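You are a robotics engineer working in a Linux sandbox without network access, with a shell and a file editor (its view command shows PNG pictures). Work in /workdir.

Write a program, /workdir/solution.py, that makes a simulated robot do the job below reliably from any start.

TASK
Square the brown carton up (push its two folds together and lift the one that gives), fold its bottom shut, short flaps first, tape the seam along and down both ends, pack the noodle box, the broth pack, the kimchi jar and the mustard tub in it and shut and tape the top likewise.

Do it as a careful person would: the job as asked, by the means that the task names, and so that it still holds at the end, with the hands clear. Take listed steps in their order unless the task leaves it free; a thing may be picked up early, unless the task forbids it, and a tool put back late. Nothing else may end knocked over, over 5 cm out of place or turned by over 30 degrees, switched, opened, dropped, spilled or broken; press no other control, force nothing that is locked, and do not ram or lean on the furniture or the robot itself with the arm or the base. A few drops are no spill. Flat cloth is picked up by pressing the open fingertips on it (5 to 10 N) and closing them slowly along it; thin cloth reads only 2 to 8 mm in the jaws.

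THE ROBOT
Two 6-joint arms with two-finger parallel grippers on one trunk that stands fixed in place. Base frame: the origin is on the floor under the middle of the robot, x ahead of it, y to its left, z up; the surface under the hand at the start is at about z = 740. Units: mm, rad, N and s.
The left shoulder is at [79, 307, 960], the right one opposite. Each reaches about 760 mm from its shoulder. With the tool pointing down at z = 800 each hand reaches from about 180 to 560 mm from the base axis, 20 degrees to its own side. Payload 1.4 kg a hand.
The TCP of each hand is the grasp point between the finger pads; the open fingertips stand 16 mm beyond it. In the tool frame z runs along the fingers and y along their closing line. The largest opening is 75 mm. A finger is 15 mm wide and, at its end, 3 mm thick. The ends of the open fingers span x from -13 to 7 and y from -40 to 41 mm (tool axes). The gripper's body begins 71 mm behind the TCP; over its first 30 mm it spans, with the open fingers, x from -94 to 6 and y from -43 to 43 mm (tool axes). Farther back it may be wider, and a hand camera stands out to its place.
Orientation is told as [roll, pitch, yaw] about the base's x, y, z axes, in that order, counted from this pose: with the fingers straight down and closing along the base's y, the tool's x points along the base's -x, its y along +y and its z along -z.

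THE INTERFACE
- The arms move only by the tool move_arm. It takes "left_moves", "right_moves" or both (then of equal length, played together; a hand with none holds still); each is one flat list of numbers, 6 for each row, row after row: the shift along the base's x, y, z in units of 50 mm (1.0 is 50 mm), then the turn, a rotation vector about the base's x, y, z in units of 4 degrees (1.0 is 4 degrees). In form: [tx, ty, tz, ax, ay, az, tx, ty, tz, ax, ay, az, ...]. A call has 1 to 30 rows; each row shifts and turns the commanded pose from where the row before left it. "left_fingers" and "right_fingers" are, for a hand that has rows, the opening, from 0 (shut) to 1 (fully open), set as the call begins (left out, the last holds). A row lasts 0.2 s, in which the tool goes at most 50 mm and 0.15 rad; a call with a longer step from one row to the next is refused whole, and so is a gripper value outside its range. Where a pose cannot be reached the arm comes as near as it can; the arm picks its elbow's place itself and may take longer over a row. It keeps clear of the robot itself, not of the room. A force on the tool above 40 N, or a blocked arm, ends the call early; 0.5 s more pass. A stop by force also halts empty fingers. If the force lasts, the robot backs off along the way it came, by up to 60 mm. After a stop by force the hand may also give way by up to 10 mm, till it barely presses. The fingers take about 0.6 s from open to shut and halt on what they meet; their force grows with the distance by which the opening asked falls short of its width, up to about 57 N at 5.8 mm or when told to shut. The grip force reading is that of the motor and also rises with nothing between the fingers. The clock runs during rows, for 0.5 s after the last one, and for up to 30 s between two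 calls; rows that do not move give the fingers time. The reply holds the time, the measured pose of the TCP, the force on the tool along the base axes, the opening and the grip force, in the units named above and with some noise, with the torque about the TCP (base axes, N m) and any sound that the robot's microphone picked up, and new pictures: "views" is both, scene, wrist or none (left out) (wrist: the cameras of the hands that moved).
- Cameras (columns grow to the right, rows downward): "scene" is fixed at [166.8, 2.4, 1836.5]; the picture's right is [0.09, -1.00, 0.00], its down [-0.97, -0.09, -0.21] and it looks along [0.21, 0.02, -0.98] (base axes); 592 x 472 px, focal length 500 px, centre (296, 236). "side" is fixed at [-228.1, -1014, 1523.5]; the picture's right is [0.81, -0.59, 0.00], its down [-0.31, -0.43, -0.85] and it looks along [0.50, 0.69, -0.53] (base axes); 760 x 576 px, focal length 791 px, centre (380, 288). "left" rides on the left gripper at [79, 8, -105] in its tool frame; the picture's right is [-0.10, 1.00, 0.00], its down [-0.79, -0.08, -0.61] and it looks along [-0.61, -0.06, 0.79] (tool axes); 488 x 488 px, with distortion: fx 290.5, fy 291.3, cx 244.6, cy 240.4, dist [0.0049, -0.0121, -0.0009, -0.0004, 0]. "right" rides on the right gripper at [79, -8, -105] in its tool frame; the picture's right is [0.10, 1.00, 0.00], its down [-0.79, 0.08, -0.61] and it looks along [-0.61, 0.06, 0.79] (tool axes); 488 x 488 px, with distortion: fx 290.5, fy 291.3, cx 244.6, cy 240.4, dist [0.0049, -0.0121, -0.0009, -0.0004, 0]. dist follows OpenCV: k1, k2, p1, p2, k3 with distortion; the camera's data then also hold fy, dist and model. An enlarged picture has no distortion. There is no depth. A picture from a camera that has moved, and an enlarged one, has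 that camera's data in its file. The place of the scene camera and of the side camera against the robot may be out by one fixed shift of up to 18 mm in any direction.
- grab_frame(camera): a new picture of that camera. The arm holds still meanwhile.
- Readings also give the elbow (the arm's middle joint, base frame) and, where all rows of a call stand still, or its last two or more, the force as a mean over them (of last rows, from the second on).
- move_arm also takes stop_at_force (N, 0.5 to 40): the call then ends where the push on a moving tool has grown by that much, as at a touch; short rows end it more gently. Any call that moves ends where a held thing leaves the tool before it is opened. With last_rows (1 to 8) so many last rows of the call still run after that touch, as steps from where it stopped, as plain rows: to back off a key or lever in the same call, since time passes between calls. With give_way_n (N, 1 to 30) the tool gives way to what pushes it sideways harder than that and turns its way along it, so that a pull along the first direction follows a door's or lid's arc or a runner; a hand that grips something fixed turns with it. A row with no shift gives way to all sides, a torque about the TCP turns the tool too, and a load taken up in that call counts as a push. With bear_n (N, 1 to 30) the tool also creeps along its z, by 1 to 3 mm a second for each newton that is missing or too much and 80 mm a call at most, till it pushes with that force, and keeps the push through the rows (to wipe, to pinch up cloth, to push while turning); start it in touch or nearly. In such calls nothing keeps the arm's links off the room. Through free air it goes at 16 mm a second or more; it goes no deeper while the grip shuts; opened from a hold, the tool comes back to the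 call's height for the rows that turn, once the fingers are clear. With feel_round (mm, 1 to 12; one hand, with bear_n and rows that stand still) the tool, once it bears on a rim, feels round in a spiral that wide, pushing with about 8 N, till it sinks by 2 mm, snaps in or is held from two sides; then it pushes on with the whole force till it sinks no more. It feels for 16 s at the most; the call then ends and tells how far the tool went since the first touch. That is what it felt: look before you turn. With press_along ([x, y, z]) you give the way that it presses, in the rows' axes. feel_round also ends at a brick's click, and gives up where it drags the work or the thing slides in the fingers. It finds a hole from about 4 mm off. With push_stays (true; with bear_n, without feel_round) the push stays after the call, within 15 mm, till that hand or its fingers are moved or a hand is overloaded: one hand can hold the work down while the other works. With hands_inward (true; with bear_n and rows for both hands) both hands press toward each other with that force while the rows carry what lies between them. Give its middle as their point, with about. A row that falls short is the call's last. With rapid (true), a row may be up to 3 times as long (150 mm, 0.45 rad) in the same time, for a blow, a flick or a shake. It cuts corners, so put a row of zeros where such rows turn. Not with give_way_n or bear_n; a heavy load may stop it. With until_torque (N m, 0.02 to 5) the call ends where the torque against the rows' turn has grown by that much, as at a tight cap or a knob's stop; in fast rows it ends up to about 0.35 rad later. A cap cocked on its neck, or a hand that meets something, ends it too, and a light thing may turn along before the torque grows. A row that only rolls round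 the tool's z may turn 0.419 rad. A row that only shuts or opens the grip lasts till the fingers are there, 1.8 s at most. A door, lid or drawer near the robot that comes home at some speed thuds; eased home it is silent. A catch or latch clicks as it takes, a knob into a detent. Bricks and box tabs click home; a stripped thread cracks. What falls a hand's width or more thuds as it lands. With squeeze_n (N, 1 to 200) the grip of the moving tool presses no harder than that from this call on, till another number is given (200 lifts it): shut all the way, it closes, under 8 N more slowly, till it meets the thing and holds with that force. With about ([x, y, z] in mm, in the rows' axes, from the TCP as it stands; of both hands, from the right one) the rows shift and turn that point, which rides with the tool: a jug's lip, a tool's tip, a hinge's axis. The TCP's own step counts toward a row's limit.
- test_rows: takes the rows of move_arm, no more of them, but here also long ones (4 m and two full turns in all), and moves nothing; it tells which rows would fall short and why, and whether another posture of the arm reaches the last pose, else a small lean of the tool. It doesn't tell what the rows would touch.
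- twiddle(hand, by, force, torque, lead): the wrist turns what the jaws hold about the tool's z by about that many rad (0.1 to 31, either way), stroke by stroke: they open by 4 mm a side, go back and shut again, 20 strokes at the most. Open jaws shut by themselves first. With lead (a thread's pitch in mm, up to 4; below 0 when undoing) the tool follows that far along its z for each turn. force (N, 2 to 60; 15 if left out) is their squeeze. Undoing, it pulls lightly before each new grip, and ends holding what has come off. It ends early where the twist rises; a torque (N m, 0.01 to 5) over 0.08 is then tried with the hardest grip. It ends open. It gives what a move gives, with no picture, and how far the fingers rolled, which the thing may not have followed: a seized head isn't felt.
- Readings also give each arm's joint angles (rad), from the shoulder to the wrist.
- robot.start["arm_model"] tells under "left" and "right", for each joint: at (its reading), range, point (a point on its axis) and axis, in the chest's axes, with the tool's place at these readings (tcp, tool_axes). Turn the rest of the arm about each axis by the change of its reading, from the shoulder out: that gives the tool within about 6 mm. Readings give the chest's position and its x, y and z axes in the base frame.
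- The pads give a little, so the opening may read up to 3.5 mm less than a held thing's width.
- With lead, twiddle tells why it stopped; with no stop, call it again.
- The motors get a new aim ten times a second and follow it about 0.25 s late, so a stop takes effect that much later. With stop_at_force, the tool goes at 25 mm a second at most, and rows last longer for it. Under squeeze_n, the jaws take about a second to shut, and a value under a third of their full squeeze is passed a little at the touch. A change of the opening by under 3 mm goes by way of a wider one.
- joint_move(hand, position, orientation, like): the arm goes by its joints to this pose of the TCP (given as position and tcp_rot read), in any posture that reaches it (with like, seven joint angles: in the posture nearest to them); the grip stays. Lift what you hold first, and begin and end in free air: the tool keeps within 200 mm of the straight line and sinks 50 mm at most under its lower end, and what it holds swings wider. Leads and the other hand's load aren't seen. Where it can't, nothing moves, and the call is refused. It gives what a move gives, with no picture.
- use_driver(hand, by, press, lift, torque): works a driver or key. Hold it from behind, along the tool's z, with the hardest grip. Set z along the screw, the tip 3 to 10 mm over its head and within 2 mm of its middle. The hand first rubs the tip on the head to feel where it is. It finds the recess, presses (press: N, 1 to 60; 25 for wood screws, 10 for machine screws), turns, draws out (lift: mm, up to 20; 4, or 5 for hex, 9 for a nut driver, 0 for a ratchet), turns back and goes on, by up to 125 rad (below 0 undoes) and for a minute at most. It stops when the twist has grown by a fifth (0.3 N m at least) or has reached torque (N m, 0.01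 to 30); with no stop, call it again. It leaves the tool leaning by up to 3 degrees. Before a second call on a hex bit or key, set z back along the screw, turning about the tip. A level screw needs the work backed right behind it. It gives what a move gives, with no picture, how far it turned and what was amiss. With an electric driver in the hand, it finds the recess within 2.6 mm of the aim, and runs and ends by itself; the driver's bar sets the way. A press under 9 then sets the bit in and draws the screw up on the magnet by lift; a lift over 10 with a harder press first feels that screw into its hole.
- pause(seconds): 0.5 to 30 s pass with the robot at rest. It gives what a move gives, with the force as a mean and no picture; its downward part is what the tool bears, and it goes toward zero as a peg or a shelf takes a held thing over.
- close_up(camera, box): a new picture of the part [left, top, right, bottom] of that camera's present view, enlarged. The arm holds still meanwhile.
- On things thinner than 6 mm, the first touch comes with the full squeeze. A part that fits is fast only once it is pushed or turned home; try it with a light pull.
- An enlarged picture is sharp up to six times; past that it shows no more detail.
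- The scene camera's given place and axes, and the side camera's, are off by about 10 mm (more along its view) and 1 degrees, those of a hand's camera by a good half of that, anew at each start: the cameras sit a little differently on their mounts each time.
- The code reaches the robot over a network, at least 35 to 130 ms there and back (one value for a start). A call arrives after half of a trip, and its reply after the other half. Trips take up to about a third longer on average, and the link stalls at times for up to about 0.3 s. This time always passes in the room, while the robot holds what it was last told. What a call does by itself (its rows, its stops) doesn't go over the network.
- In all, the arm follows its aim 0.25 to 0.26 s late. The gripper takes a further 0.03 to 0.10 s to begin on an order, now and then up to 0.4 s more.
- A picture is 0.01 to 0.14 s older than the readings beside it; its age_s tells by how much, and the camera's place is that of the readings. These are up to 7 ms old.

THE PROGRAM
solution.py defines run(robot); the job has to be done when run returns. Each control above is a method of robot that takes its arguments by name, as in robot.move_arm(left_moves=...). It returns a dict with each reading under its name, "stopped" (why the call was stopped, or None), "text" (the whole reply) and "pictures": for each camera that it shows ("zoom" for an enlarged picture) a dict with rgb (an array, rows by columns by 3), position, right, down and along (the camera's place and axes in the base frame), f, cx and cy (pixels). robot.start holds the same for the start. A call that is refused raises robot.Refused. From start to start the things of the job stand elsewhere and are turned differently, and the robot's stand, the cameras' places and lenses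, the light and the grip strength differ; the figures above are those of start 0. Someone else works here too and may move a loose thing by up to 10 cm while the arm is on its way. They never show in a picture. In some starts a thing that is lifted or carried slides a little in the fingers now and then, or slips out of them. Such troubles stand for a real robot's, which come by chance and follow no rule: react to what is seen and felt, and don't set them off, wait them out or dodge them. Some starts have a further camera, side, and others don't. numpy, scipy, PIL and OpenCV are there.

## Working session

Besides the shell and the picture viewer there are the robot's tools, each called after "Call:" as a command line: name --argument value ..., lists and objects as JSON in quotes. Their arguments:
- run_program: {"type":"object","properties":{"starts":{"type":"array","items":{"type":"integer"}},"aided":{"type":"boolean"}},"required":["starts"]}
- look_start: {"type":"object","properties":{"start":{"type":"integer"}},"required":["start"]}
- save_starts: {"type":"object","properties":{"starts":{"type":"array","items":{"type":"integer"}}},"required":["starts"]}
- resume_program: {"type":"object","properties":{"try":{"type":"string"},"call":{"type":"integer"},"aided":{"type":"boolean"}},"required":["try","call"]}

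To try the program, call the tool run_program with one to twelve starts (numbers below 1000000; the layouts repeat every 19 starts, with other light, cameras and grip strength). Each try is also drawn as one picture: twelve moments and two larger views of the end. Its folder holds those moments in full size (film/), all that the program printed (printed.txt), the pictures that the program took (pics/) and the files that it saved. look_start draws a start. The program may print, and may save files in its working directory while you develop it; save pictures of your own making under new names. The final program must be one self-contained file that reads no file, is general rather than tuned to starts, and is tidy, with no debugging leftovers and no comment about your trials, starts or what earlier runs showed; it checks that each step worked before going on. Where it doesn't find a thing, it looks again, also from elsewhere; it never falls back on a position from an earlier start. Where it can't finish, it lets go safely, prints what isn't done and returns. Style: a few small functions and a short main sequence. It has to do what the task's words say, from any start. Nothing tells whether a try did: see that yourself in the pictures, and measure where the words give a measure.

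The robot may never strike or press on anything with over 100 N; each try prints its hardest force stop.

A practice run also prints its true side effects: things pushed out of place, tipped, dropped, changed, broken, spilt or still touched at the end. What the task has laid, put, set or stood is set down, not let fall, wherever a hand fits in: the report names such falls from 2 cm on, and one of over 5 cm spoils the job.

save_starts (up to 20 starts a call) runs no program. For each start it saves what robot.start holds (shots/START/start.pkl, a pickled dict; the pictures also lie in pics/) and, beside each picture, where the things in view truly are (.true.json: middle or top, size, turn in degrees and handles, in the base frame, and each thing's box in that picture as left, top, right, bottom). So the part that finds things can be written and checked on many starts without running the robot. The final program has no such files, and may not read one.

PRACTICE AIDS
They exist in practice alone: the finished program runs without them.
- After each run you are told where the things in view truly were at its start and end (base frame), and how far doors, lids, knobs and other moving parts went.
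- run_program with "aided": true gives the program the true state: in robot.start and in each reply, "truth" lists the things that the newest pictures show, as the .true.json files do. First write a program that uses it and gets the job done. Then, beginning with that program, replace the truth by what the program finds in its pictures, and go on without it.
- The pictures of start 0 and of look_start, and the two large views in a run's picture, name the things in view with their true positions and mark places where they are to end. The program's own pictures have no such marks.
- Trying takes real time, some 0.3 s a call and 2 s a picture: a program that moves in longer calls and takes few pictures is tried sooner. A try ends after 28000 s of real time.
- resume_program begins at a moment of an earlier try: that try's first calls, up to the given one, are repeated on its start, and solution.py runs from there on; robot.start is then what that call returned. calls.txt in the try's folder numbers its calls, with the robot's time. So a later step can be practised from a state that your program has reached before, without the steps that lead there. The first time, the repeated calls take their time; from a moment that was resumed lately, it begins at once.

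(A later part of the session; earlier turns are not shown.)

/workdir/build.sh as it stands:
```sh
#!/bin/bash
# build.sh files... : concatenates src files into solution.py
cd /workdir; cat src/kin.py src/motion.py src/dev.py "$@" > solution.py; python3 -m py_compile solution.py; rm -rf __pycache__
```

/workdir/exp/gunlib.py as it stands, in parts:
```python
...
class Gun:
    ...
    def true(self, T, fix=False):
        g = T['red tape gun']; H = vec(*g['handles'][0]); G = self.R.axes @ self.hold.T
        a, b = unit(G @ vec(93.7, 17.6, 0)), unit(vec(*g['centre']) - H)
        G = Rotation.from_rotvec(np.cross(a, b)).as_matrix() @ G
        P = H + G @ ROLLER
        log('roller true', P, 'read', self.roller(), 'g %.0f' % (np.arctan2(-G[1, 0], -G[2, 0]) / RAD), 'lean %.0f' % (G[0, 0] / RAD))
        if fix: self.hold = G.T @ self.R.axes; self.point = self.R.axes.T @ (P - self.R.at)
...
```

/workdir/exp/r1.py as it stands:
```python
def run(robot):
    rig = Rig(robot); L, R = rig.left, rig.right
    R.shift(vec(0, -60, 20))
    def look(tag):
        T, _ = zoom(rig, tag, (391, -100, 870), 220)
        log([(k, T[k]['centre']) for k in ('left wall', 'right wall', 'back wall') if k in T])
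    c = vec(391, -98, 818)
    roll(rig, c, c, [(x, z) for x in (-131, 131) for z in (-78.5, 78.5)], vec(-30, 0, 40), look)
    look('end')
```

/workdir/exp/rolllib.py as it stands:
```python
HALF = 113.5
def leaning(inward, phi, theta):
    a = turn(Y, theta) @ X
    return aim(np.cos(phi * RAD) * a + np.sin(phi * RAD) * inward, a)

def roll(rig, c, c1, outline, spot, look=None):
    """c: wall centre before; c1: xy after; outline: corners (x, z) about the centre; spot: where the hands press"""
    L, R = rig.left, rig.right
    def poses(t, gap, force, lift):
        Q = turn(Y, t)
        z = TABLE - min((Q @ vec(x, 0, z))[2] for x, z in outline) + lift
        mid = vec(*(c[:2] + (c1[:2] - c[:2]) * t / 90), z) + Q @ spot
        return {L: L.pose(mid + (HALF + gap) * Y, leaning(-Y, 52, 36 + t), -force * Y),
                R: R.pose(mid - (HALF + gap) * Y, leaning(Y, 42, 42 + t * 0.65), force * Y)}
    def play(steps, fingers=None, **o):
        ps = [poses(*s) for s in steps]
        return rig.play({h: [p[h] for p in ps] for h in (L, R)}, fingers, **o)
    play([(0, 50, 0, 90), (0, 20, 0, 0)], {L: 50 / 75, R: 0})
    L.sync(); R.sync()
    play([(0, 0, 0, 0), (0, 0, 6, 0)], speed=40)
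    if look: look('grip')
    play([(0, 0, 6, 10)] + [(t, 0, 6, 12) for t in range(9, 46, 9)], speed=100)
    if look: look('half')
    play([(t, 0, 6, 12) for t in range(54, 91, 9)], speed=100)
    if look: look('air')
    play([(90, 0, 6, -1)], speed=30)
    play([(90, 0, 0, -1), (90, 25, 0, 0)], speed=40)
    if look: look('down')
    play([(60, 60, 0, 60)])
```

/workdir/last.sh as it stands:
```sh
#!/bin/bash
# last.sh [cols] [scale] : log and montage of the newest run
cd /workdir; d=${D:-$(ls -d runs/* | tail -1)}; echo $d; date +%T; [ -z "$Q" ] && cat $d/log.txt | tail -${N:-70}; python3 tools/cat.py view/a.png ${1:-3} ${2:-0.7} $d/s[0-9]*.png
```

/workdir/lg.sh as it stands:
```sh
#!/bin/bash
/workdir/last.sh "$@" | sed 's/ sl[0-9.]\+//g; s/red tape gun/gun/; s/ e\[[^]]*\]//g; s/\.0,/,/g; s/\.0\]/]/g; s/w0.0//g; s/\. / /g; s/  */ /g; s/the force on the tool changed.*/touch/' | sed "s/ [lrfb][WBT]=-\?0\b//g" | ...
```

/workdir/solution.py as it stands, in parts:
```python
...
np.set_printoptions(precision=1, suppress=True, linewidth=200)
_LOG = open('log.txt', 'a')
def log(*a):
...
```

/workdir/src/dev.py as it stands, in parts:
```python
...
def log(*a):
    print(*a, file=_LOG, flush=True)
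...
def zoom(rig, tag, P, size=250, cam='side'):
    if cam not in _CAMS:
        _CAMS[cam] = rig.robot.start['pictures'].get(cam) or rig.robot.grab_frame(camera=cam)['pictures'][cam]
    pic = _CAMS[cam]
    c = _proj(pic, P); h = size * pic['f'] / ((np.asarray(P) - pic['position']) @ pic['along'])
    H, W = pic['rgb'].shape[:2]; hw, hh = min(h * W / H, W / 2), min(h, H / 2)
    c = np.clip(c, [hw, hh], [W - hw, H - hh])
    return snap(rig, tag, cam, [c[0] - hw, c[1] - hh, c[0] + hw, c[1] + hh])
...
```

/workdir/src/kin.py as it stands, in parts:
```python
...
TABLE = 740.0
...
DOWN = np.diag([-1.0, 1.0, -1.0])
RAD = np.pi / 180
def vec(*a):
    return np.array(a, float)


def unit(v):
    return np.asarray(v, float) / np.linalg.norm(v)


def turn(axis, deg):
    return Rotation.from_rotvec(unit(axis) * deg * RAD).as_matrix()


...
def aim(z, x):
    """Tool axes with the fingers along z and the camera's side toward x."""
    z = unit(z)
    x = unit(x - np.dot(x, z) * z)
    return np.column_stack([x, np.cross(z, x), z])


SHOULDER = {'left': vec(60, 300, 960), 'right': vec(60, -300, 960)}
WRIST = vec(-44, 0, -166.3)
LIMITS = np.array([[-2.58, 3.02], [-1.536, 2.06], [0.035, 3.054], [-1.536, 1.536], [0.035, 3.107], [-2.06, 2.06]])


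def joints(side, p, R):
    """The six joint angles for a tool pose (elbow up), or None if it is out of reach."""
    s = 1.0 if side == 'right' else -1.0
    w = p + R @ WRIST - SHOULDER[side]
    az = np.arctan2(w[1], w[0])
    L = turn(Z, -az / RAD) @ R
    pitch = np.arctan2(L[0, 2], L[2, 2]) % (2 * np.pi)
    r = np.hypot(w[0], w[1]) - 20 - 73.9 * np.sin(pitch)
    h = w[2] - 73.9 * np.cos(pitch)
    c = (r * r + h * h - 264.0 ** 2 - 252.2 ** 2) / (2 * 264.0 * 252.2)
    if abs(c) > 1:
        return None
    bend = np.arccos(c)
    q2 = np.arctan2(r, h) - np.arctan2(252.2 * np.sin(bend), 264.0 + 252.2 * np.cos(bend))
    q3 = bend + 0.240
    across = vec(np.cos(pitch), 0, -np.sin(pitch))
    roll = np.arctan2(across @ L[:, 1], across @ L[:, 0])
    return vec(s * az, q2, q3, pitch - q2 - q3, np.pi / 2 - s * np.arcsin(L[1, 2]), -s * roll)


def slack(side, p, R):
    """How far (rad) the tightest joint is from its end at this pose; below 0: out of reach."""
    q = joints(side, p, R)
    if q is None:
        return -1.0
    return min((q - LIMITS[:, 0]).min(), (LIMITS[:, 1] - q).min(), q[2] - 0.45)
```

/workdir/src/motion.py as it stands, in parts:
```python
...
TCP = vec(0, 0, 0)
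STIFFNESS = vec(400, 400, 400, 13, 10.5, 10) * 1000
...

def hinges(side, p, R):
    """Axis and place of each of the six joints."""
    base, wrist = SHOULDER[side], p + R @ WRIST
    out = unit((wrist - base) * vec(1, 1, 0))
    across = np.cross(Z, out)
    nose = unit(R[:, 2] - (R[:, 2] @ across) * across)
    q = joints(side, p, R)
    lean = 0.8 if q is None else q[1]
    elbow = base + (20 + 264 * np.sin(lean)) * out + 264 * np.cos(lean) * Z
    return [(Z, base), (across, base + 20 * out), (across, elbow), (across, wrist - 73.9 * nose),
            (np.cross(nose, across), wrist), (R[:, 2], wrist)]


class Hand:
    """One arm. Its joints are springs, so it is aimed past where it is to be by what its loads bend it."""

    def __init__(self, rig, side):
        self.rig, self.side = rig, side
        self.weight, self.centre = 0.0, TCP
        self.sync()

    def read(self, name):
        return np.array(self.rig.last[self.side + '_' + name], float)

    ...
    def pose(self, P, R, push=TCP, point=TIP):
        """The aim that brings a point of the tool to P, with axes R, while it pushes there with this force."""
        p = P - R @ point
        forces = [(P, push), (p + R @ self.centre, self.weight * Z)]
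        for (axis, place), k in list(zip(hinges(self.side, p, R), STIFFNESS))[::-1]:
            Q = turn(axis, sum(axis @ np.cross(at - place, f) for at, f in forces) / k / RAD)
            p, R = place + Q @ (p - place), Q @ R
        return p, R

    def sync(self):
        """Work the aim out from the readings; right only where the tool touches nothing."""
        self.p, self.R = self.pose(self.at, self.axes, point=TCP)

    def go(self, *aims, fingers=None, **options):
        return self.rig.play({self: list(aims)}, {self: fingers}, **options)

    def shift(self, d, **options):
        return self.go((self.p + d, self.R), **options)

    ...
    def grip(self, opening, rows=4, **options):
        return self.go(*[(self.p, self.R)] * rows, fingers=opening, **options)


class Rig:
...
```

View /workdir/view/a.png

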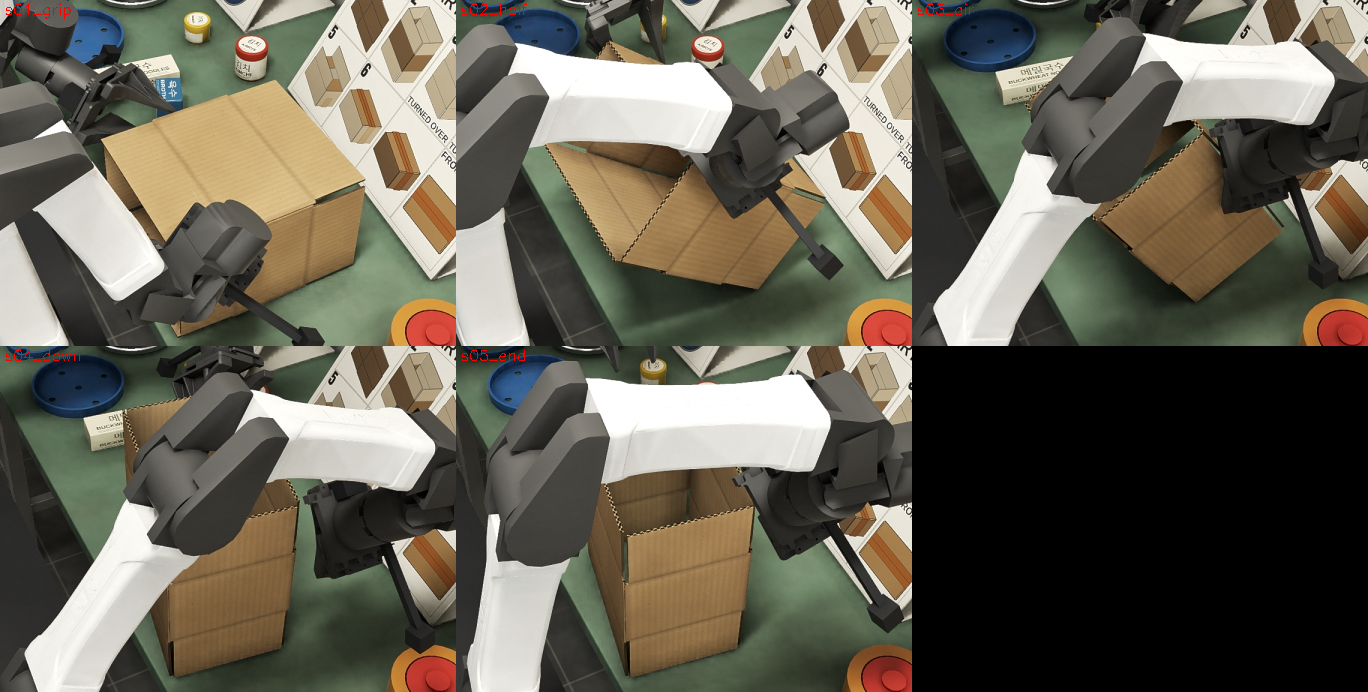

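```bash
cd /workdir && cp src/kin.py exp/kin_old.py && python3 - <<'E'
s=open('src/kin.py').read()
s=s[:s.index('SHOULDER =')]+'''SHOULDER = {'left': vec(60, 300, 960), 'right': vec(60, -300, 960)}
LINKS = [(Z, 20 * X), (Y, 264 * Z), (Y, 252.2 * Z), (Y, 73.9 * Z), (X, 0 * Z), (Z, vec(44, 0, 166.3))]
LIMITS = np.array([[-2.5, 2.5], [-1.536, 2.06], [0.21, 2.814], [-1.296, 1.776], [-1.536, 1.536], [-2.06, 2.06]])


def chain(side, q):
    """Axis and place of each joint, and the tool's pose, at these joint angles."""
    p, R, hinges = SHOULDER[side], np.eye(3), []
    for (axis, link), angle in zip(LINKS, q):
        hinges.append((R @ axis, p))
        R = R @ turn(axis, angle / RAD)
        p = p + R @ link
    return hinges, (p, R)


def joints(side, p, R):
    """The six joint angles for a tool pose, elbow up; the arm is stretched where the pose is too far."""
    w = p - R @ LINKS[5][1] - SHOULDER[side]
    azimuth = np.arctan2(w[1], w[0])
    L = turn(Z, -azimuth / RAD) @ R
    pitch = np.arctan2(L[0, 2], L[2, 2]) % (2 * np.pi)
    r = np.hypot(w[0], w[1]) - 20 - 73.9 * np.sin(pitch)
    h = w[2] - 73.9 * np.cos(pitch)
    bend = np.arccos(np.clip((r * r + h * h - 264.0 ** 2 - 252.2 ** 2) / (2 * 264.0 * 252.2), -1, 1))
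    lift = np.arctan2(r, h) - np.arctan2(252.2 * np.sin(bend), 264.0 + 252.2 * np.cos(bend))
    across = vec(np.cos(pitch), 0, -np.sin(pitch))
    roll = np.arctan2(-across @ L[:, 1], across @ L[:, 0])
    return vec(azimuth, lift, bend, pitch - lift - bend, -np.arcsin(L[1, 2]), roll)


def slack(side, p, R):
    """How far (rad) the tightest joint is from its end at this pose; below 0: out of reach."""
    q = joints(side, p, R)
    return min((q - LIMITS[:, 0]).min(), (LIMITS[:, 1] - q).min())
'''
s=s.replace('''def turn(axis, deg):
    return Rotation.from_rotvec(unit(axis) * deg * RAD).as_matrix()''','''def turn(axis, deg):
    return cv2.Rodrigues(unit(axis) * deg * RAD)[0]''')
open('src/kin.py','w').write(s)
s=open('src/motion.py').read()
a=s.index('def hinges'); b=s.index('class Hand')
s=s[:a]+s[b:]
a=s.index("        forces = [(P, push)"); b=s.index("    def sync")
s=s[:a]+'''        q = joints(self.side, p, R)
        hinges, (reached, _) = chain(self.side, q)
        forces = [(P, push), (p + R @ self.centre, self.weight * Z)]
        torques = vec(*[sum(axis @ np.cross(at - place, f) for at, f in forces) for axis, place in hinges])
        bent, R = chain(self.side, q + torques / STIFFNESS)[1]
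        return p + bent - reached, R

    def swing(self, goal, steps=8):
        """The aims on the way to a goal when each joint turns evenly."""
        a, b = joints(self.side, self.p, self.R), joints(self.side, *goal)
        return [chain(self.side, a + (b - a) * k / steps)[1] for k in range(1, steps)] + [goal]

'''+s[b:]
open('src/motion.py','w').write(s)
s=open('exp/rolllib.py').read()
s=s.replace("def leaning(inward, phi, theta):","def leaning(inward, phi, theta, face=1):").replace("inward, a)","inward, face * a)")
s=s.replace("leaning(Y, 42, 42 + t * 0.65)","leaning(Y, 48, 24 + t * 0.97, -1)").replace("leaning(-Y, 52, 36 + t)","leaning(-Y, 56, 36 + t)")
s=s.replace("    play([(0, 50, 0, 90), (0, 20, 0, 0)], {L: 50 / 75, R: 0})","""    first = poses(0, 50, 0, 90)
    rig.play({h: h.swing(first[h]) for h in (L, R)}, {L: 50 / 75, R: 0})
    play([(0, 20, 0, 0)])""")
s=s.replace("0, 6,","0, 4.5,")
open('exp/rolllib.py','w').write(s)
E
./build.sh exp/rolllib.py exp/r1.py; cat > /tmp/g.py <<'E'
exec(open('solution.py').read().replace("open('log.txt', 'a')","None"))
for side in ('left','right'):
    p,R=vec(400,-100,900),aim((0.3,0.2,-1),vec(-1,.4,0)); q=joints(side,p,R); p2,R2=chain(side,q)[1]; print(p2-p,abs(R2-R).max(),q)
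E
python3 /tmp/g.py; sed -i 's/ sl\[0-9.\]\\+\/\/g;/ sl0.[3-9][0-9]\/\/g; s\/ sl1.[0-9]*\/\/g;/' lg.sh; cat lg.sh
```

```text
[-28.4  38.4 -15.9] 2.220446049250313e-16 [-0.9  1.3  0.   1.9 -0.3 -0.5]
[-0. -0.  0.] 3.3306690738754696e-16 [ 0.4  0.3  1.6  0.9 -0.1  0.8]
#!/bin/bash
/workdir/last.sh "$@" | sed 's/ sl0.[3-9][0-9]//g; s/ sl1.[0-9]*//g; s/red tape gun/gun/; s/ e\[[^]]*\]//g; s/\.0,/,/g; s/\.0\]/]/g; s/w0.0//g; s/\. / /g; s/  */ /g; s/the force on the tool changed.*/touch/' | sed "s/ [lrfb][WBT]=-\?0\b//g" | cut -c1-${W:-170}
```

Call:
resume_program --try "027_start6" --call 29 --aided true

```text
start 6: the program ran to its end; ended at 66 s after 15 calls; force stops 0; side effects: none; picture: runs/035_start6/film.png
truly, at the start (base frame, mm): brown carton middle [396.0, -35.0, 742.0], turned -90.0 degrees; noodle box middle [411.0, 259.0, 757.0], turned -8.0 degrees; brown carton inside top [346.0, -35.0, 818.0], turned -90.0 degrees; broth pack middle [429.0, 158.0, 772.0], turned -113.0 degrees; kimchi jar middle [604.0, 205.0, 770.0], turned -64.0 degrees; mustard tub middle [568.0, 332.0, 760.0], turned -113.0 degrees; brown carton front bottom flap middle [302.0, -35.0, 742.0], turned to 0.0 degrees (shut 90.0, open 0.0); brown carton left bottom flap middle [306.0, 0.0, 748.0], turned to 0.0 degrees (shut 90.0, open 0.0); brown carton back bottom flap middle [301.0, -185.0, 751.0], turned to 0.0 degrees (shut 90.0, open 0.0); brown carton left wall middle [396.0, 0.0, 748.0], turned to 2.0 degrees (shut 90.0, open 0.0); brown carton right bottom flap middle [305.0, -220.0, 744.0], turned to -0.0 degrees (shut 90.0, open 0.0); brown carton back wall middle [395.0, -185.0, 751.0], turned to 178.0 degrees (shut 90.0, open 0.0);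 splash pan middle [375.0, 410.0, 749.0], turned -78.0 degrees; brown carton right wall middle [395.0, -221.0, 744.0], turned to 2.0 degrees (shut 90.0, open 0.0); brown carton left top flap middle [486.0, -1.0, 748.0], turned to 0.0 degrees (shut 90.0, open 0.0); brown carton front top flap middle [490.0, -36.0, 742.0], turned to 0.0 degrees (shut 90.0, open 0.0)
truly, at the end (base frame, mm): brown carton middle [339.0, -104.0, 871.0], turned -62.0 degrees; noodle box middle [411.0, 259.0, 757.0], turned -8.0 degrees; brown carton inside top [406.0, -67.0, 921.0], turned -62.0 degrees; broth pack middle [432.0, 161.0, 772.0], turned -112.0 degrees; kimchi jar middle [604.0, 205.0, 770.0], turned -64.0 degrees; mustard tub middle [568.0, 332.0, 760.0], turned -113.0 degrees; brown carton left bottom flap middle [363.0, -1.0, 961.0], turned to 1.5 degrees (shut 90.0, open 0.0); brown carton right bottom flap middle [467.0, -196.0, 961.0], turned to 1.5 degrees (shut 90.0, open 0.0); brown carton left wall middle [363.0, 0.0, 871.0], turned to 65.1 degrees (shut 90.0, open 0.0); brown carton right wall middle [467.0, -197.0, 871.0], turned to 65.1 degrees (shut 90.0, open 0.0); brown carton front bottom flap middle [339.0, -104.0, 965.0], turned to 0.0 degrees (shut 90.0, open 0.0); brown carton back bottom flap middle [492.0, -93.0, 965.0], turned to 0.0 degrees (shut 90.0, open 0.0); brown carton back wall middle [492.0, -93.0, 871.0], turned to 114.9 degrees (shut 90.0, open 0.0); brown carton left top flap middle [363.0, 0.0, 782.0], turned to 0.0 degrees (shut 90.0, open 0.0); brown carton right top flap middle [467.0, -197.0, 782.0], turned to -0.0 degrees (shut 90.0, open 0.0); red tape gun middle [490.0, -385.0, 769.0], turned -1.0 degrees
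truly, parts that move: brown carton front bottom flap turns from 90 (shut) to 0 (open) degrees: 0 at the start, 0 to 0 on the way, 0 at the end; brown carton left bottom flap turns from 90 (shut) to 0 (open) degrees: 0 at the start, 0 to 1.5 on the way, 1.5 at the end; brown carton back bottom flap turns from 90 (shut) to 0 (open) degrees: 0 at the start, 0 to 0 on the way, 0 at the end; brown carton left wall turns from 90 (shut) to 0 (open) degrees: 2 at the start, 2 to 89.2 on the way, 65.1 at the end; brown carton right bottom flap turns from 90 (shut) to 0 (open) degrees: -0 at the start, -0 to 1.5 on the way, 1.5 at the end; brown carton back wall turns from 90 (shut) to 0 (open) degrees: 178 at the start, 90.8 to 178 on the way, 114.9 at the end; brown carton right wall turns from 90 (shut) to 0 (open) degrees: 2 at the start, 2 to 89.2 on the way, 65.1 at the end; brown carton left top flap turns from 90 (shut) to 0 (open) degrees: 0 at the start, 0 to 0 on the way, 0 at the end
```

```bash
cd /workdir && W=250 ./lg.sh 3 0.6
```

```text
runs/035_start6
21:26:31
 t47.8 r p[ 385 -284 970] er0.4 F[-2 0 -1.] 
 t53.2 l p[355 81 954] er0.4 F[2 0 0.] w50.3 | r p[ 350 -271 954] er0.5 F[ 1 -2 0.] sl0.29 
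 t54.4 l p[354 52 866] er0.1 F[-0 -1 2.] w50.3 sl0.24 | r p[ 348 -241 867] er0.7 F[-1 -0 1.] 
 t55.9 l p[360 32 863] er4.8 F[-3 9 1.] w50.0 sl0.29 | r p[ 356 -226 860] er4.6 F[ 0 -10 0.] sl0.27 
TRUTH grip rW=89 lW=89 bW=91 lB=1 brown carton [406, -91, 742] yaw-86.0 tilt0
[('left wall', [398, 20, 819]), ('right wall', [413, -203, 819]), ('back wall', [406, -93, 895])]
 t58.9 l p[395 24 959] er1.9 F[-1 3 -0.] w50.3 | r p[ 394 -222 958] er2.6 F[-1 -1 -1.] 
TRUTH half rW=64 lW=64 bW=116 lB=1 brown carton [340, -86, 862] yaw-71.0 tilt57
[('left wall', [369, 11, 891]), ('right wall', [440, -199, 915]), ('back wall', [468, -102, 944])]
 t61.6 l p[434 21 926] er0.2 F[ 0 -0 -0.] w50.3 sl0.22 | r p[ 438 -216 932] er0.7 F[ 1 -2 2.] sl-0.02 
TRUTH air rW=60 lW=60 bW=120 lB=2 rB=2 brown carton [338, -98, 871] yaw-61.0 tilt90
[('left wall', [361, 0, 871]), ('right wall', [469, -195, 871]), ('back wall', [491, -96, 871])]
 t62.9 l p[435 21 914] er0.3 F[0 1 2.] w50.3 sl0.27 | r p[ 438 -215 930] er2.9 F[ 0 -2 6.] sl0.02 
 t64.5 l p[434 47 905] er0.0 F[ 2 -0 0.] w50.3 sl0.19 | r p[ 436 -234 911] er0.0 F[-1 1 -0.] sl0.00 
 ! right hand out of reach, approached as far as the arm can: row 5 (row 5: joint 4 at its end (1 is at the shoulder); short by 7.0 mm and 0.0 rad)
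TRUTH down rW=65 lW=65 bW=115 lB=2 rB=2 bT=1 brown carton [339, -104, 871] yaw-62.0 tilt90
[('left wall', [363, 0, 871]), ('right wall', [467, -197, 871]), ('back wall', [492, -93, 871])]
 t66.2 l p[ 411 89 1006] er0.2 F[ 2 -1 1.] w50.3 | r p[ 410 -283 1010] er0.7 F[-0 1 -1.] sl0.07 
TRUTH end rW=65 lW=65 bW=115 lB=2 rB=2 brown carton [339, -104, 871] yaw-62.0 tilt90 gun [490, -385, 769] yaw-1.0 tilt0
[('left wall', [363, 0, 871]), ('right wall', [467, -197, 871]), ('back wall', [492, -93, 871])]
(692, 1368, 3)
```

View /workdir/view/a.png

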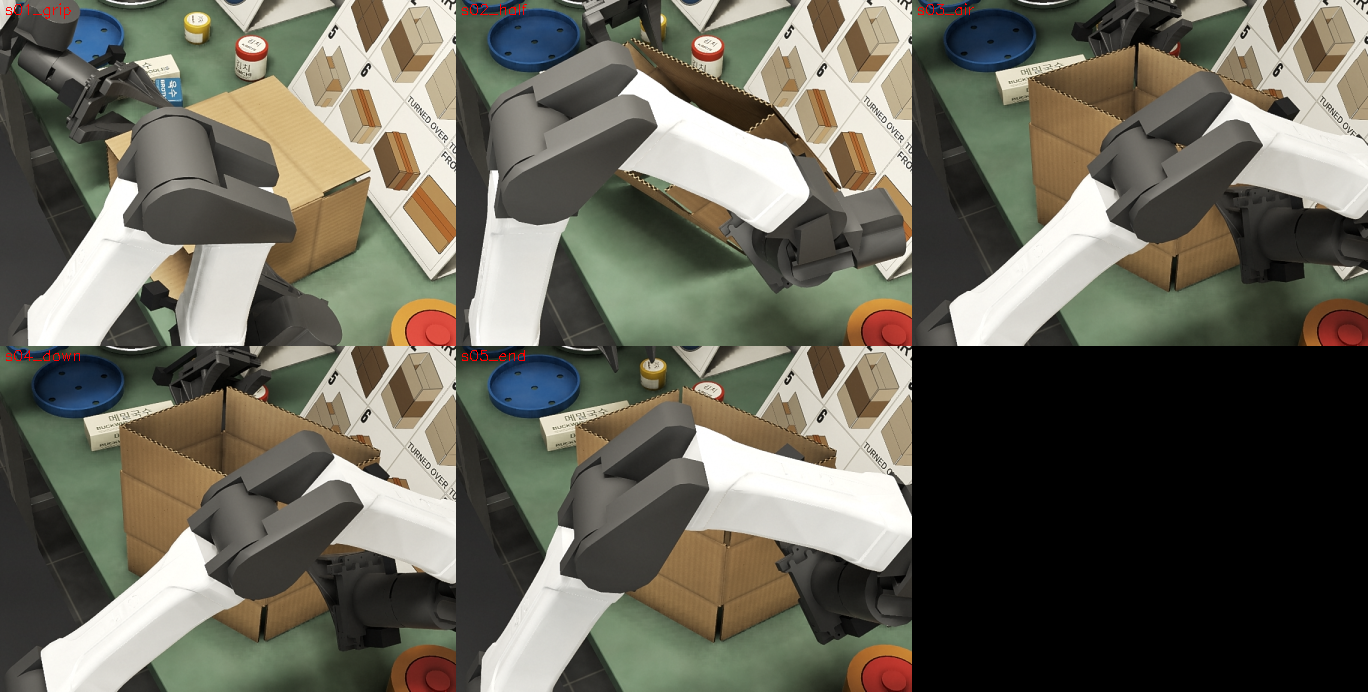

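```bash
cd /workdir
cat > tools/layouts.py <<'E'
import json,glob,numpy as np
def layout(n):
    T={}
    for f in glob.glob(f'/workdir/shots/{n}/pics/*.true.json'):
        for t in json.load(open(f))['things']: T[t['name']]=t
    b=T['brown carton back wall']; ax=-np.array(b['axis']); ax[2]=0; ax/=np.linalg.norm(ax)
    side=np.array([-ax[1],ax[0],0]); c=np.array(b['pivot'])+185*side; c[2]=740
    return c,ax,side,T
E
cat > tools/pinchkin.py <<'E'
exec(open('src/kin.py').read()+open('src/motion.py').read()+open('tools/layouts.py').read())
def pinch(ax,side,phi,th):
    a=turn(side,th)@ax
    z=np.cos(phi*RAD)*a+np.sin(phi*RAD)*side
    return z,np.cross(side,a)
def best(hand,P,ax,side,th):
    out=[]
    for phi in range(-50,51,10):
      for f in (1,-1):
        z,n=pinch(ax,side,phi,th); R=aim(z,f*np.cross(n,z))
        out.append((round(slack(hand,P,R),2),phi,f))
    return max(out)
for n in range(19):
    c,ax,side,T=layout(n); m=c+(75-60)*side
    P=m-(131-20)*ax+155*Z
    print(n,P.round(),[(h[0],th,*map(float,best(h,P,ax,side,th))) for h in ('left','right') for th in (30,45)])
for cx,cy in ((340,-90),(400,-90),(400,-200),(460,-90),(460,-200)):
    P=vec(cx+77,cy,740+262-20)
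    print(cx,cy,[(h[0],th,*map(float,best(h,P,X,Y,th))) for h in ('left','right') for th in (75,90,100)])
E
python3 tools/pinchkin.py
```

```text
0 [ 325. -219.  895.] [('l', 30, 0.99, -20.0, -1.0), ('l', 45, 1.09, -30.0, -1.0), ('r', 30, 0.51, -10.0, 1.0), ('r', 45, 0.69, -20.0, 1.0)]
1 [ 267. -169.  895.] [('l', 30, 0.8, -50.0, -1.0), ('l', 45, 0.97, -50.0, -1.0), ('r', 30, 0.41, -30.0, 1.0), ('r', 45, 0.62, -30.0, 1.0)]
2 [ 279. -305.  895.] [('l', 30, 0.92, -50.0, -1.0), ('l', 45, 0.83, -50.0, -1.0), ('r', 30, 0.37, 40.0, -1.0), ('r', 45, 0.55, 40.0, -1.0)]
3 [ 242. -295.  895.] [('l', 30, 0.65, -50.0, -1.0), ('l', 45, 0.63, -50.0, -1.0), ('r', 30, 0.48, 30.0, -1.0), ('r', 45, 0.58, 30.0, -1.0)]
4 [ 294. -207.  895.] [('l', 30, 1.02, -30.0, -1.0), ('l', 45, 1.19, -30.0, -1.0), ('r', 30, 0.49, -10.0, 1.0), ('r', 45, 0.69, -20.0, 1.0)]
5 [ 333. -131.  895.] [('l', 30, 0.91, -30.0, -1.0), ('l', 45, 1.11, -30.0, -1.0), ('r', 30, 0.58, -10.0, 1.0), ('r', 45, 0.75, -10.0, 1.0)]
6 [284. -95. 895.] [('l', 30, 0.83, -30.0, -1.0), ('l', 45, 0.96, -30.0, -1.0), ('r', 30, 0.57, 0.0, 1.0), ('r', 45, 0.75, -10.0, 1.0)]
7 [ 339. -235.  895.] [('l', 30, 1.05, -40.0, -1.0), ('l', 45, 1.21, -50.0, -1.0), ('r', 30, 0.44, -30.0, 1.0), ('r', 45, 0.63, -30.0, 1.0)]
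8 [210. -98. 895.] [('l', 30, 0.65, -50.0, -1.0), ('l', 45, 0.86, -40.0, -1.0), ('r', 30, 0.48, -10.0, 1.0), ('r', 45, 0.71, -10.0, 1.0)]
9 [ 341. -235.  895.] [('l', 30, 1.05, -40.0, -1.0), ('l', 45, 1.2, -50.0, -1.0), ('r', 30, 0.44, -30.0, 1.0), ('r', 45, 0.64, -30.0, 1.0)]
10 [ 339. -235.  895.] [('l', 30, 1.05, -40.0, -1.0), ('l', 45, 1.21, -50.0, -1.0), ('r', 30, 0.44, -30.0, 1.0), ('r', 45, 0.63, -30.0, 1.0)]
11 [ 202. -262.  895.] [('l', 30, 0.97, -50.0, -1.0), ('l', 45, 1.03, -50.0, -1.0), ('r', 30, 0.47, -30.0, 1.0), ('r', 45, 0.49, -30.0, 1.0)]
12 [ 412. -237.  895.] [('l', 30, 0.98, -40.0, -1.0), ('l', 45, 0.99, -50.0, -1.0), ('r', 30, 0.53, -20.0, 1.0), ('r', 45, 0.73, -20.0, 1.0)]
13 [ 330. -148.  895.] [('l', 30, 0.99, -30.0, -1.0), ('l', 45, 1.16, -30.0, -1.0), ('r', 30, 0.52, 0.0, 1.0), ('r', 45, 0.76, -10.0, 1.0)]
14 [ 322. -160.  895.] [('l', 30, 0.9, -40.0, -1.0), ('l', 45, 1.09, -40.0, -1.0), ('r', 30, 0.5, -20.0, 1.0), ('r', 45, 0.67, -20.0, 1.0)]
15 [ 239. -135.  895.] [('l', 30, 0.83, -40.0, -1.0), ('l', 45, 0.98, -30.0, -1.0), ('r', 30, 0.49, -20.0, 1.0), ('r', 45, 0.7, -10.0, 1.0)]
16 [ 198. -249.  895.] [('l', 30, 0.89, -50.0, -1.0), ('l', 45, 1.0, -50.0, -1.0), ('r', 30, 0.45, -30.0, 1.0), ('r', 45, 0.47, -30.0, 1.0)]
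17 [ 169. -243.  895.] [('l', 30, 0.63, -50.0, -1.0), ('l', 45, 0.8, -50.0, -1.0), ('r', 30, 0.41, 50.0, -1.0), ('r', 45, 0.41, 50.0, -1.0)]
18 [ 223. -249.  895.] [('l', 30, 0.49, -50.0, -1.0), ('l', 45, 0.67, -50.0, -1.0), ('r', 30, 0.48, 40.0, -1.0), ('r', 45, 0.52, 40.0, -1.0)]
340 -90 [('l', 75, 1.05, -50.0, -1.0), ('l', 90, 0.78, -50.0, -1.0), ('l', 100, 0.57, -50.0, -1.0), ('r', 75, 0.84, 40.0, 1.0), ('r', 90, 0.62, 50.0, 1.0), ('r', 100, 0.39, 50.0, 1.0)]
400 -90 [('l', 75, 0.74, -50.0, -1.0), ('l', 90, 0.3, -50.0, -1.0), ('l', 100, -0.19, -40.0, 1.0), ('r', 75, 0.78, 50.0, 1.0), ('r', 90, 0.47, 50.0, 1.0), ('r', 100, 0.29, 50.0, -1.0)]
400 -200 [('l', 75, -0.21, 10.0, -1.0), ('l', 90, -0.21, 0.0, -1.0), ('l', 100, -0.21, -10.0, -1.0), ('r', 75, 0.57, 40.0, -1.0), ('r', 90, 0.21, 50.0, -1.0), ('r', 100, -0.02, 50.0, -1.0)]
460 -90 [('l', 75, 0.2, -50.0, -1.0), ('l', 90, -0.16, -50.0, 1.0), ('l', 100, -0.21, -20.0, 1.0), ('r', 75, 0.71, 50.0, 1.0), ('r', 90, 0.31, 50.0, -1.0), ('r', 100, 0.04, 50.0, -1.0)]
460 -200 [('l', 75, -0.21, 10.0, -1.0), ('l', 90, -0.21, 0.0, -1.0), ('l', 100, -0.21, -10.0, -1.0), ('r', 75, 0.45, 40.0, -1.0), ('r', 90, -0.02, 50.0, -1.0), ('r', 100, -0.39, 40.0, 1.0)]
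```

```bash
cd /workdir && cat > /tmp/g.py <<'E'
exec(open('tools/pinchkin.py').read().split('for n in range(19)')[0])
for hand in ('left','right'):
  for cx,cy in ((370,-90),(400,-90),(400,-160),(440,-90),(440,-160)):
    for f in (1,-1):
      out=[]
      for phi in ((-35,-20,0) if hand=='left' else (0,20,35)):
        s=[]
        for th,P in ((40,vec(cx-111,cy,895)),(90,vec(cx+77,cy,990)),(100,vec(cx+77,cy,990))):
            z,n=pinch(X,Y,phi,th); s.append('%.2f'%slack(hand,P,aim(z,f*np.cross(n,z))))
        out.append('phi%d: '%phi+' '.join(s))
      print(hand,cx,cy,f,' | '.join(out))
E
python3 /tmp/g.py
```

```text
left 370 -90 1 phi-35: -0.19 -0.20 -0.20 | phi-20: -0.37 -0.19 -0.21 | phi0: -0.77 -0.29 -0.40
left 370 -90 -1 phi-35: 0.79 -0.21 -0.21 | phi-20: 0.83 -0.21 -0.21 | phi0: 0.68 -0.24 -0.34
left 400 -90 1 phi-35: -0.13 -0.16 -0.21 | phi-20: -0.29 -0.21 -0.21 | phi0: -0.65 -0.27 -0.38
left 400 -90 -1 phi-35: 0.81 -0.21 -0.21 | phi-20: 0.88 -0.21 -0.21 | phi0: 0.69 -0.23 -0.33
left 400 -160 1 phi-35: -0.19 -0.28 -0.29 | phi-20: -0.35 -0.26 -0.25 | phi0: -0.72 -0.29 -0.34
left 400 -160 -1 phi-35: 1.06 -0.21 -0.21 | phi-20: 0.86 -0.21 -0.21 | phi0: 0.42 -0.21 -0.29
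left 440 -90 1 phi-35: -0.07 -0.21 -0.21 | phi-20: -0.20 -0.21 -0.21 | phi0: -0.51 -0.25 -0.36
left 440 -90 -1 phi-35: 0.87 -0.21 -0.21 | phi-20: 0.94 -0.21 -0.21 | phi0: 0.72 -0.21 -0.32
left 440 -160 1 phi-35: -0.13 -0.23 -0.25 | phi-20: -0.27 -0.21 -0.21 | phi0: -0.59 -0.25 -0.33
left 440 -160 -1 phi-35: 1.13 -0.21 -0.21 | phi-20: 0.91 -0.21 -0.21 | phi0: 0.38 -0.21 -0.29
right 370 -90 1 phi0: 0.67 -0.34 -0.45 | phi20: 0.33 0.12 -0.35 | phi35: 0.13 0.33 0.03
right 370 -90 -1 phi0: -0.49 -0.02 -0.41 | phi20: -0.07 0.19 -0.00 | phi35: -0.05 0.25 0.20
right 400 -90 1 phi0: 0.68 -0.32 -0.43 | phi20: 0.36 -0.04 -0.34 | phi35: 0.17 0.23 -0.27
right 400 -90 -1 phi0: -0.32 -0.16 -0.48 | phi20: 0.02 0.18 -0.15 | phi35: 0.04 0.26 0.10
right 400 -160 1 phi0: 0.41 -0.23 -0.47 | phi20: 0.15 0.03 -0.41 | phi35: 0.03 0.16 -0.21
right 400 -160 -1 phi0: -0.06 -0.05 -0.50 | phi20: 0.00 0.14 -0.16 | phi35: -0.00 0.25 -0.02
right 440 -90 1 phi0: 0.71 -0.29 -0.41 | phi20: 0.41 -0.21 -0.32 | phi35: 0.25 -0.21 -0.25
right 440 -90 -1 phi0: -0.16 -0.32 -0.45 | phi20: 0.11 -0.02 -0.35 | phi35: 0.17 0.22 -0.17
right 440 -160 1 phi0: 0.45 -0.31 -0.44 | phi20: 0.22 -0.25 -0.38 | phi35: 0.12 -0.05 -0.36
right 440 -160 -1 phi0: 0.08 -0.34 -0.47 | phi20: 0.11 -0.02 -0.41 | phi35: 0.14 0.11 -0.29
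```

```bash
cd /workdir && cat >> exp/rolllib.py <<'E'

def stand_up(rig, c, c1, below, look=None):
    """Pinch the upper long flap of the lying carton (centre c) and stand it on its far end, `below` under its centre, at c1."""
    L = rig.left
    def axes(th):
        a = turn(Y, th) @ X
        z = unit(a - Y)
        return aim(z, a + Y)
    def pose(edge, body, hand, lift=0):
        hinge = edge + turn(Y, body) @ vec(-below - 56, 0, 155) + lift * Z
        return L.pose(hinge - 52 * turn(Y, hand) @ X + 45 * Y, axes(hand), point=TCP)
    edge = vec(c[0] + below, c[1], TABLE)
    E = edge + vec(-below - 131, 45, 155)
    P = E + turn(Y, 45) @ vec(20, 0, 26)
    back = -60 * axes(45)[:, 2]
    L.go(*L.swing(L.pose(P + back + 30 * Z, axes(45), point=TCP)), L.pose(P + back, axes(45), point=TCP), fingers=1)
    L.go(L.pose(P, axes(45), point=TCP), speed=100)
    if look: look('in')
    L.go(pose(edge, 8, 45), fingers=0, speed=70)
    if look: look('grip')
    edge1 = vec(c1[0] - 78, c1[1], TABLE)
    L.go(pose(edge, 20, 45, 5), pose(edge, 35, 48, 20), pose(edge1, 55, 68, 20), speed=120)
    if look: look('half')
    L.go(pose(edge1, 60, 72, 0), pose(edge1, 70, 78, -1), pose(edge1, 80, 81, -1), pose(edge1, 90, 84, 0), speed=70)
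    if look: look('up')
    L.grip(0.5)
    L.shift(-60 * L.R[:, 2])
E
cat > exp/r1.py <<'E'
def run(robot):
    rig = Rig(robot); L, R = rig.left, rig.right
    R.shift(vec(0, -60, 20)); R.go(*R.swing((vec(300, -450, 950), DOWN)))
    def look(tag):
        T, _ = zoom(rig, tag, (391, -100, 870), 220)
        log([(k, T[k]['centre']) for k in ('left wall', 'right wall', 'back wall') if k in T])
    c = vec(391, -98, 818)
    stand_up(rig, c, vec(400, -98), 131, look)
    look('end')
E
./build.sh exp/rolllib.py exp/r1.py
```

```text
(no output)
```

Call:
resume_program --try "027_start6" --call 29 --aided true

```text
start 6: the program ran to its end; ended at 68 s after 15 calls; force stops 0; side effects: none; picture: runs/036_start6/film.png
truly, at the start (base frame, mm): brown carton middle [396.0, -35.0, 742.0], turned -90.0 degrees; noodle box middle [411.0, 259.0, 757.0], turned -8.0 degrees; brown carton inside top [346.0, -35.0, 818.0], turned -90.0 degrees; broth pack middle [429.0, 158.0, 772.0], turned -113.0 degrees; kimchi jar middle [604.0, 205.0, 770.0], turned -64.0 degrees; mustard tub middle [568.0, 332.0, 760.0], turned -113.0 degrees; brown carton front bottom flap middle [302.0, -35.0, 742.0], turned to 0.0 degrees (shut 90.0, open 0.0); brown carton left bottom flap middle [306.0, 0.0, 748.0], turned to 0.0 degrees (shut 90.0, open 0.0); brown carton back bottom flap middle [301.0, -185.0, 751.0], turned to 0.0 degrees (shut 90.0, open 0.0); brown carton left wall middle [396.0, 0.0, 748.0], turned to 2.0 degrees (shut 90.0, open 0.0); brown carton right bottom flap middle [305.0, -220.0, 744.0], turned to -0.0 degrees (shut 90.0, open 0.0); brown carton back wall middle [395.0, -185.0, 751.0], turned to 178.0 degrees (shut 90.0, open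 0.0); splash pan middle [375.0, 410.0, 749.0], turned -78.0 degrees; brown carton right wall middle [395.0, -221.0, 744.0], turned to 2.0 degrees (shut 90.0, open 0.0); brown carton left top flap middle [486.0, -1.0, 748.0], turned to 0.0 degrees (shut 90.0, open 0.0); brown carton front top flap middle [490.0, -36.0, 742.0], turned to 0.0 degrees (shut 90.0, open 0.0)
truly, at the end (base frame, mm): brown carton middle [329.0, -85.0, 871.0], turned -90.0 degrees; noodle box middle [411.0, 259.0, 757.0], turned -8.0 degrees; broth pack middle [432.0, 161.0, 772.0], turned -112.0 degrees; kimchi jar middle [604.0, 205.0, 770.0], turned -64.0 degrees; mustard tub middle [568.0, 332.0, 760.0], turned -113.0 degrees; brown carton left bottom flap middle [405.0, 15.0, 961.0], turned to 0.0 degrees (shut 90.0, open 0.0); brown carton back bottom flap middle [479.0, -108.0, 965.0], turned to 2.2 degrees (shut 90.0, open 0.0); brown carton front bottom flap middle [329.0, -85.0, 965.0], turned to 0.0 degrees (shut 90.0, open 0.0); brown carton left wall middle [405.0, 15.0, 871.0], turned to 80.8 degrees (shut 90.0, open 0.0); brown carton back wall middle [480.0, -108.0, 871.0], turned to 99.2 degrees (shut 90.0, open 0.0); brown carton right bottom flap middle [404.0, -208.0, 961.0], turned to -0.0 degrees (shut 90.0, open 0.0); brown carton right wall middle [405.0, -208.0, 871.0], turned to 80.8 degrees (shut 90.0, open 0.0); brown carton left top flap middle [405.0, 15.0, 782.0], turned to 0.0 degrees (shut 90.0, open 0.0); brown carton back top flap middle [480.0, -108.0, 778.0], turned to 0.9 degrees (shut 90.0, open 0.0); red tape gun middle [490.0, -385.0, 769.0], turned -1.0 degrees; brown carton front top flap middle [329.0, -85.0, 778.0], turned to 1.2 degrees (shut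 90.0, open 0.0)
truly, parts that move: brown carton front bottom flap turns from 90 (shut) to 0 (open) degrees: 0 at the start, 0 to 0 on the way, 0 at the end; brown carton left bottom flap turns from 90 (shut) to 0 (open) degrees: 0 at the start, 0 to 0 on the way, 0 at the end; brown carton back bottom flap turns from 90 (shut) to 0 (open) degrees: 0 at the start, -28.2 to 11.2 on the way, 2.2 at the end; brown carton left wall turns from 90 (shut) to 0 (open) degrees: 2 at the start, 2 to 88.6 on the way, 80.8 at the end; brown carton right bottom flap turns from 90 (shut) to 0 (open) degrees: -0 at the start, -0 to -0 on the way, -0 at the end; brown carton back wall turns from 90 (shut) to 0 (open) degrees: 178 at the start, 91.4 to 178 on the way, 99.2 at the end; brown carton right wall turns from 90 (shut) to 0 (open) degrees: 2 at the start, 2 to 88.6 on the way, 80.8 at the end; brown carton left top flap turns from 90 (shut) to 0 (open) degrees: 0 at the start, 0 to 0 on the way, 0 at the end
```

```bash
cd /workdir && W=250 ./lg.sh 3 0.6
```

```text
runs/036_start6
21:31:16
 t47.8 r p[ 385 -284 971] er0.5 F[-2 0 -1.] 
 t50.0 r p[ 301 -450 951] er0.6 F[-0 -1 -0.] 
 t55.0 l p[260 -11 933] er0.4 F[-1 -1 1.] w74.7 
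 t56.1 l p[290 -51 902] er0.7 F[-1 0 -0.] w74.7 
TRUTH in rW=89 lW=89 bW=91 brown carton [391, -97, 742] yaw-89.0 tilt0
[('left wall', [390, 14, 819]), ('right wall', [392, -210, 819]), ('back wall', [391, -100, 895])]
 t57.9 l p[323 -53 963] er1.5 F[ 0 -1 -0.] w2.6 
TRUTH grip rW=85 lW=85 bW=95 bB=-28 brown carton [392, -90, 763] yaw-89.0 tilt12
[('left wall', [406, 16, 839]), ('right wall', [410, -208, 838]), ('back wall', [423, -102, 914])]
 t61.0 l p[ 320 -50 1050] er0.9 F[-1 1 -2.] w2.6 
TRUTH half rW=85 lW=85 bW=95 bB=-13 fT=1 brown carton [257, -88, 851] yaw-90.0 tilt52
[('left wall', [317, 17, 900]), ('right wall', [318, -206, 895]), ('back wall', [378, -101, 944])]
 t64.7 l p[474 -55 992] er2.3 F[-3 2 7.] w2.6 
TRUTH up rW=81 lW=81 bW=99 bB=11 fT=1 bT=3 brown carton [332, -85, 872] yaw-90.0 tilt90
[('left wall', [409, 15, 871]), ('right wall', [408, -208, 871]), ('back wall', [484, -108, 871])]
 t66.4 l p[471 -53 984] er0.6 F[-2 1 -0.] w37.7 
 t67.4 l p[ 466 -11 1024] er0.2 F[ 2 -0 1.] w37.7 
TRUTH end rW=81 lW=81 bW=99 bB=2 bT=1 brown carton [329, -85, 871] yaw-90.0 tilt90 gun [490, -385, 769] yaw-1.0 tilt0
[('left wall', [405, 15, 871]), ('right wall', [405, -208, 871]), ('back wall', [480, -108, 871])]
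(692, 1368, 3)
```

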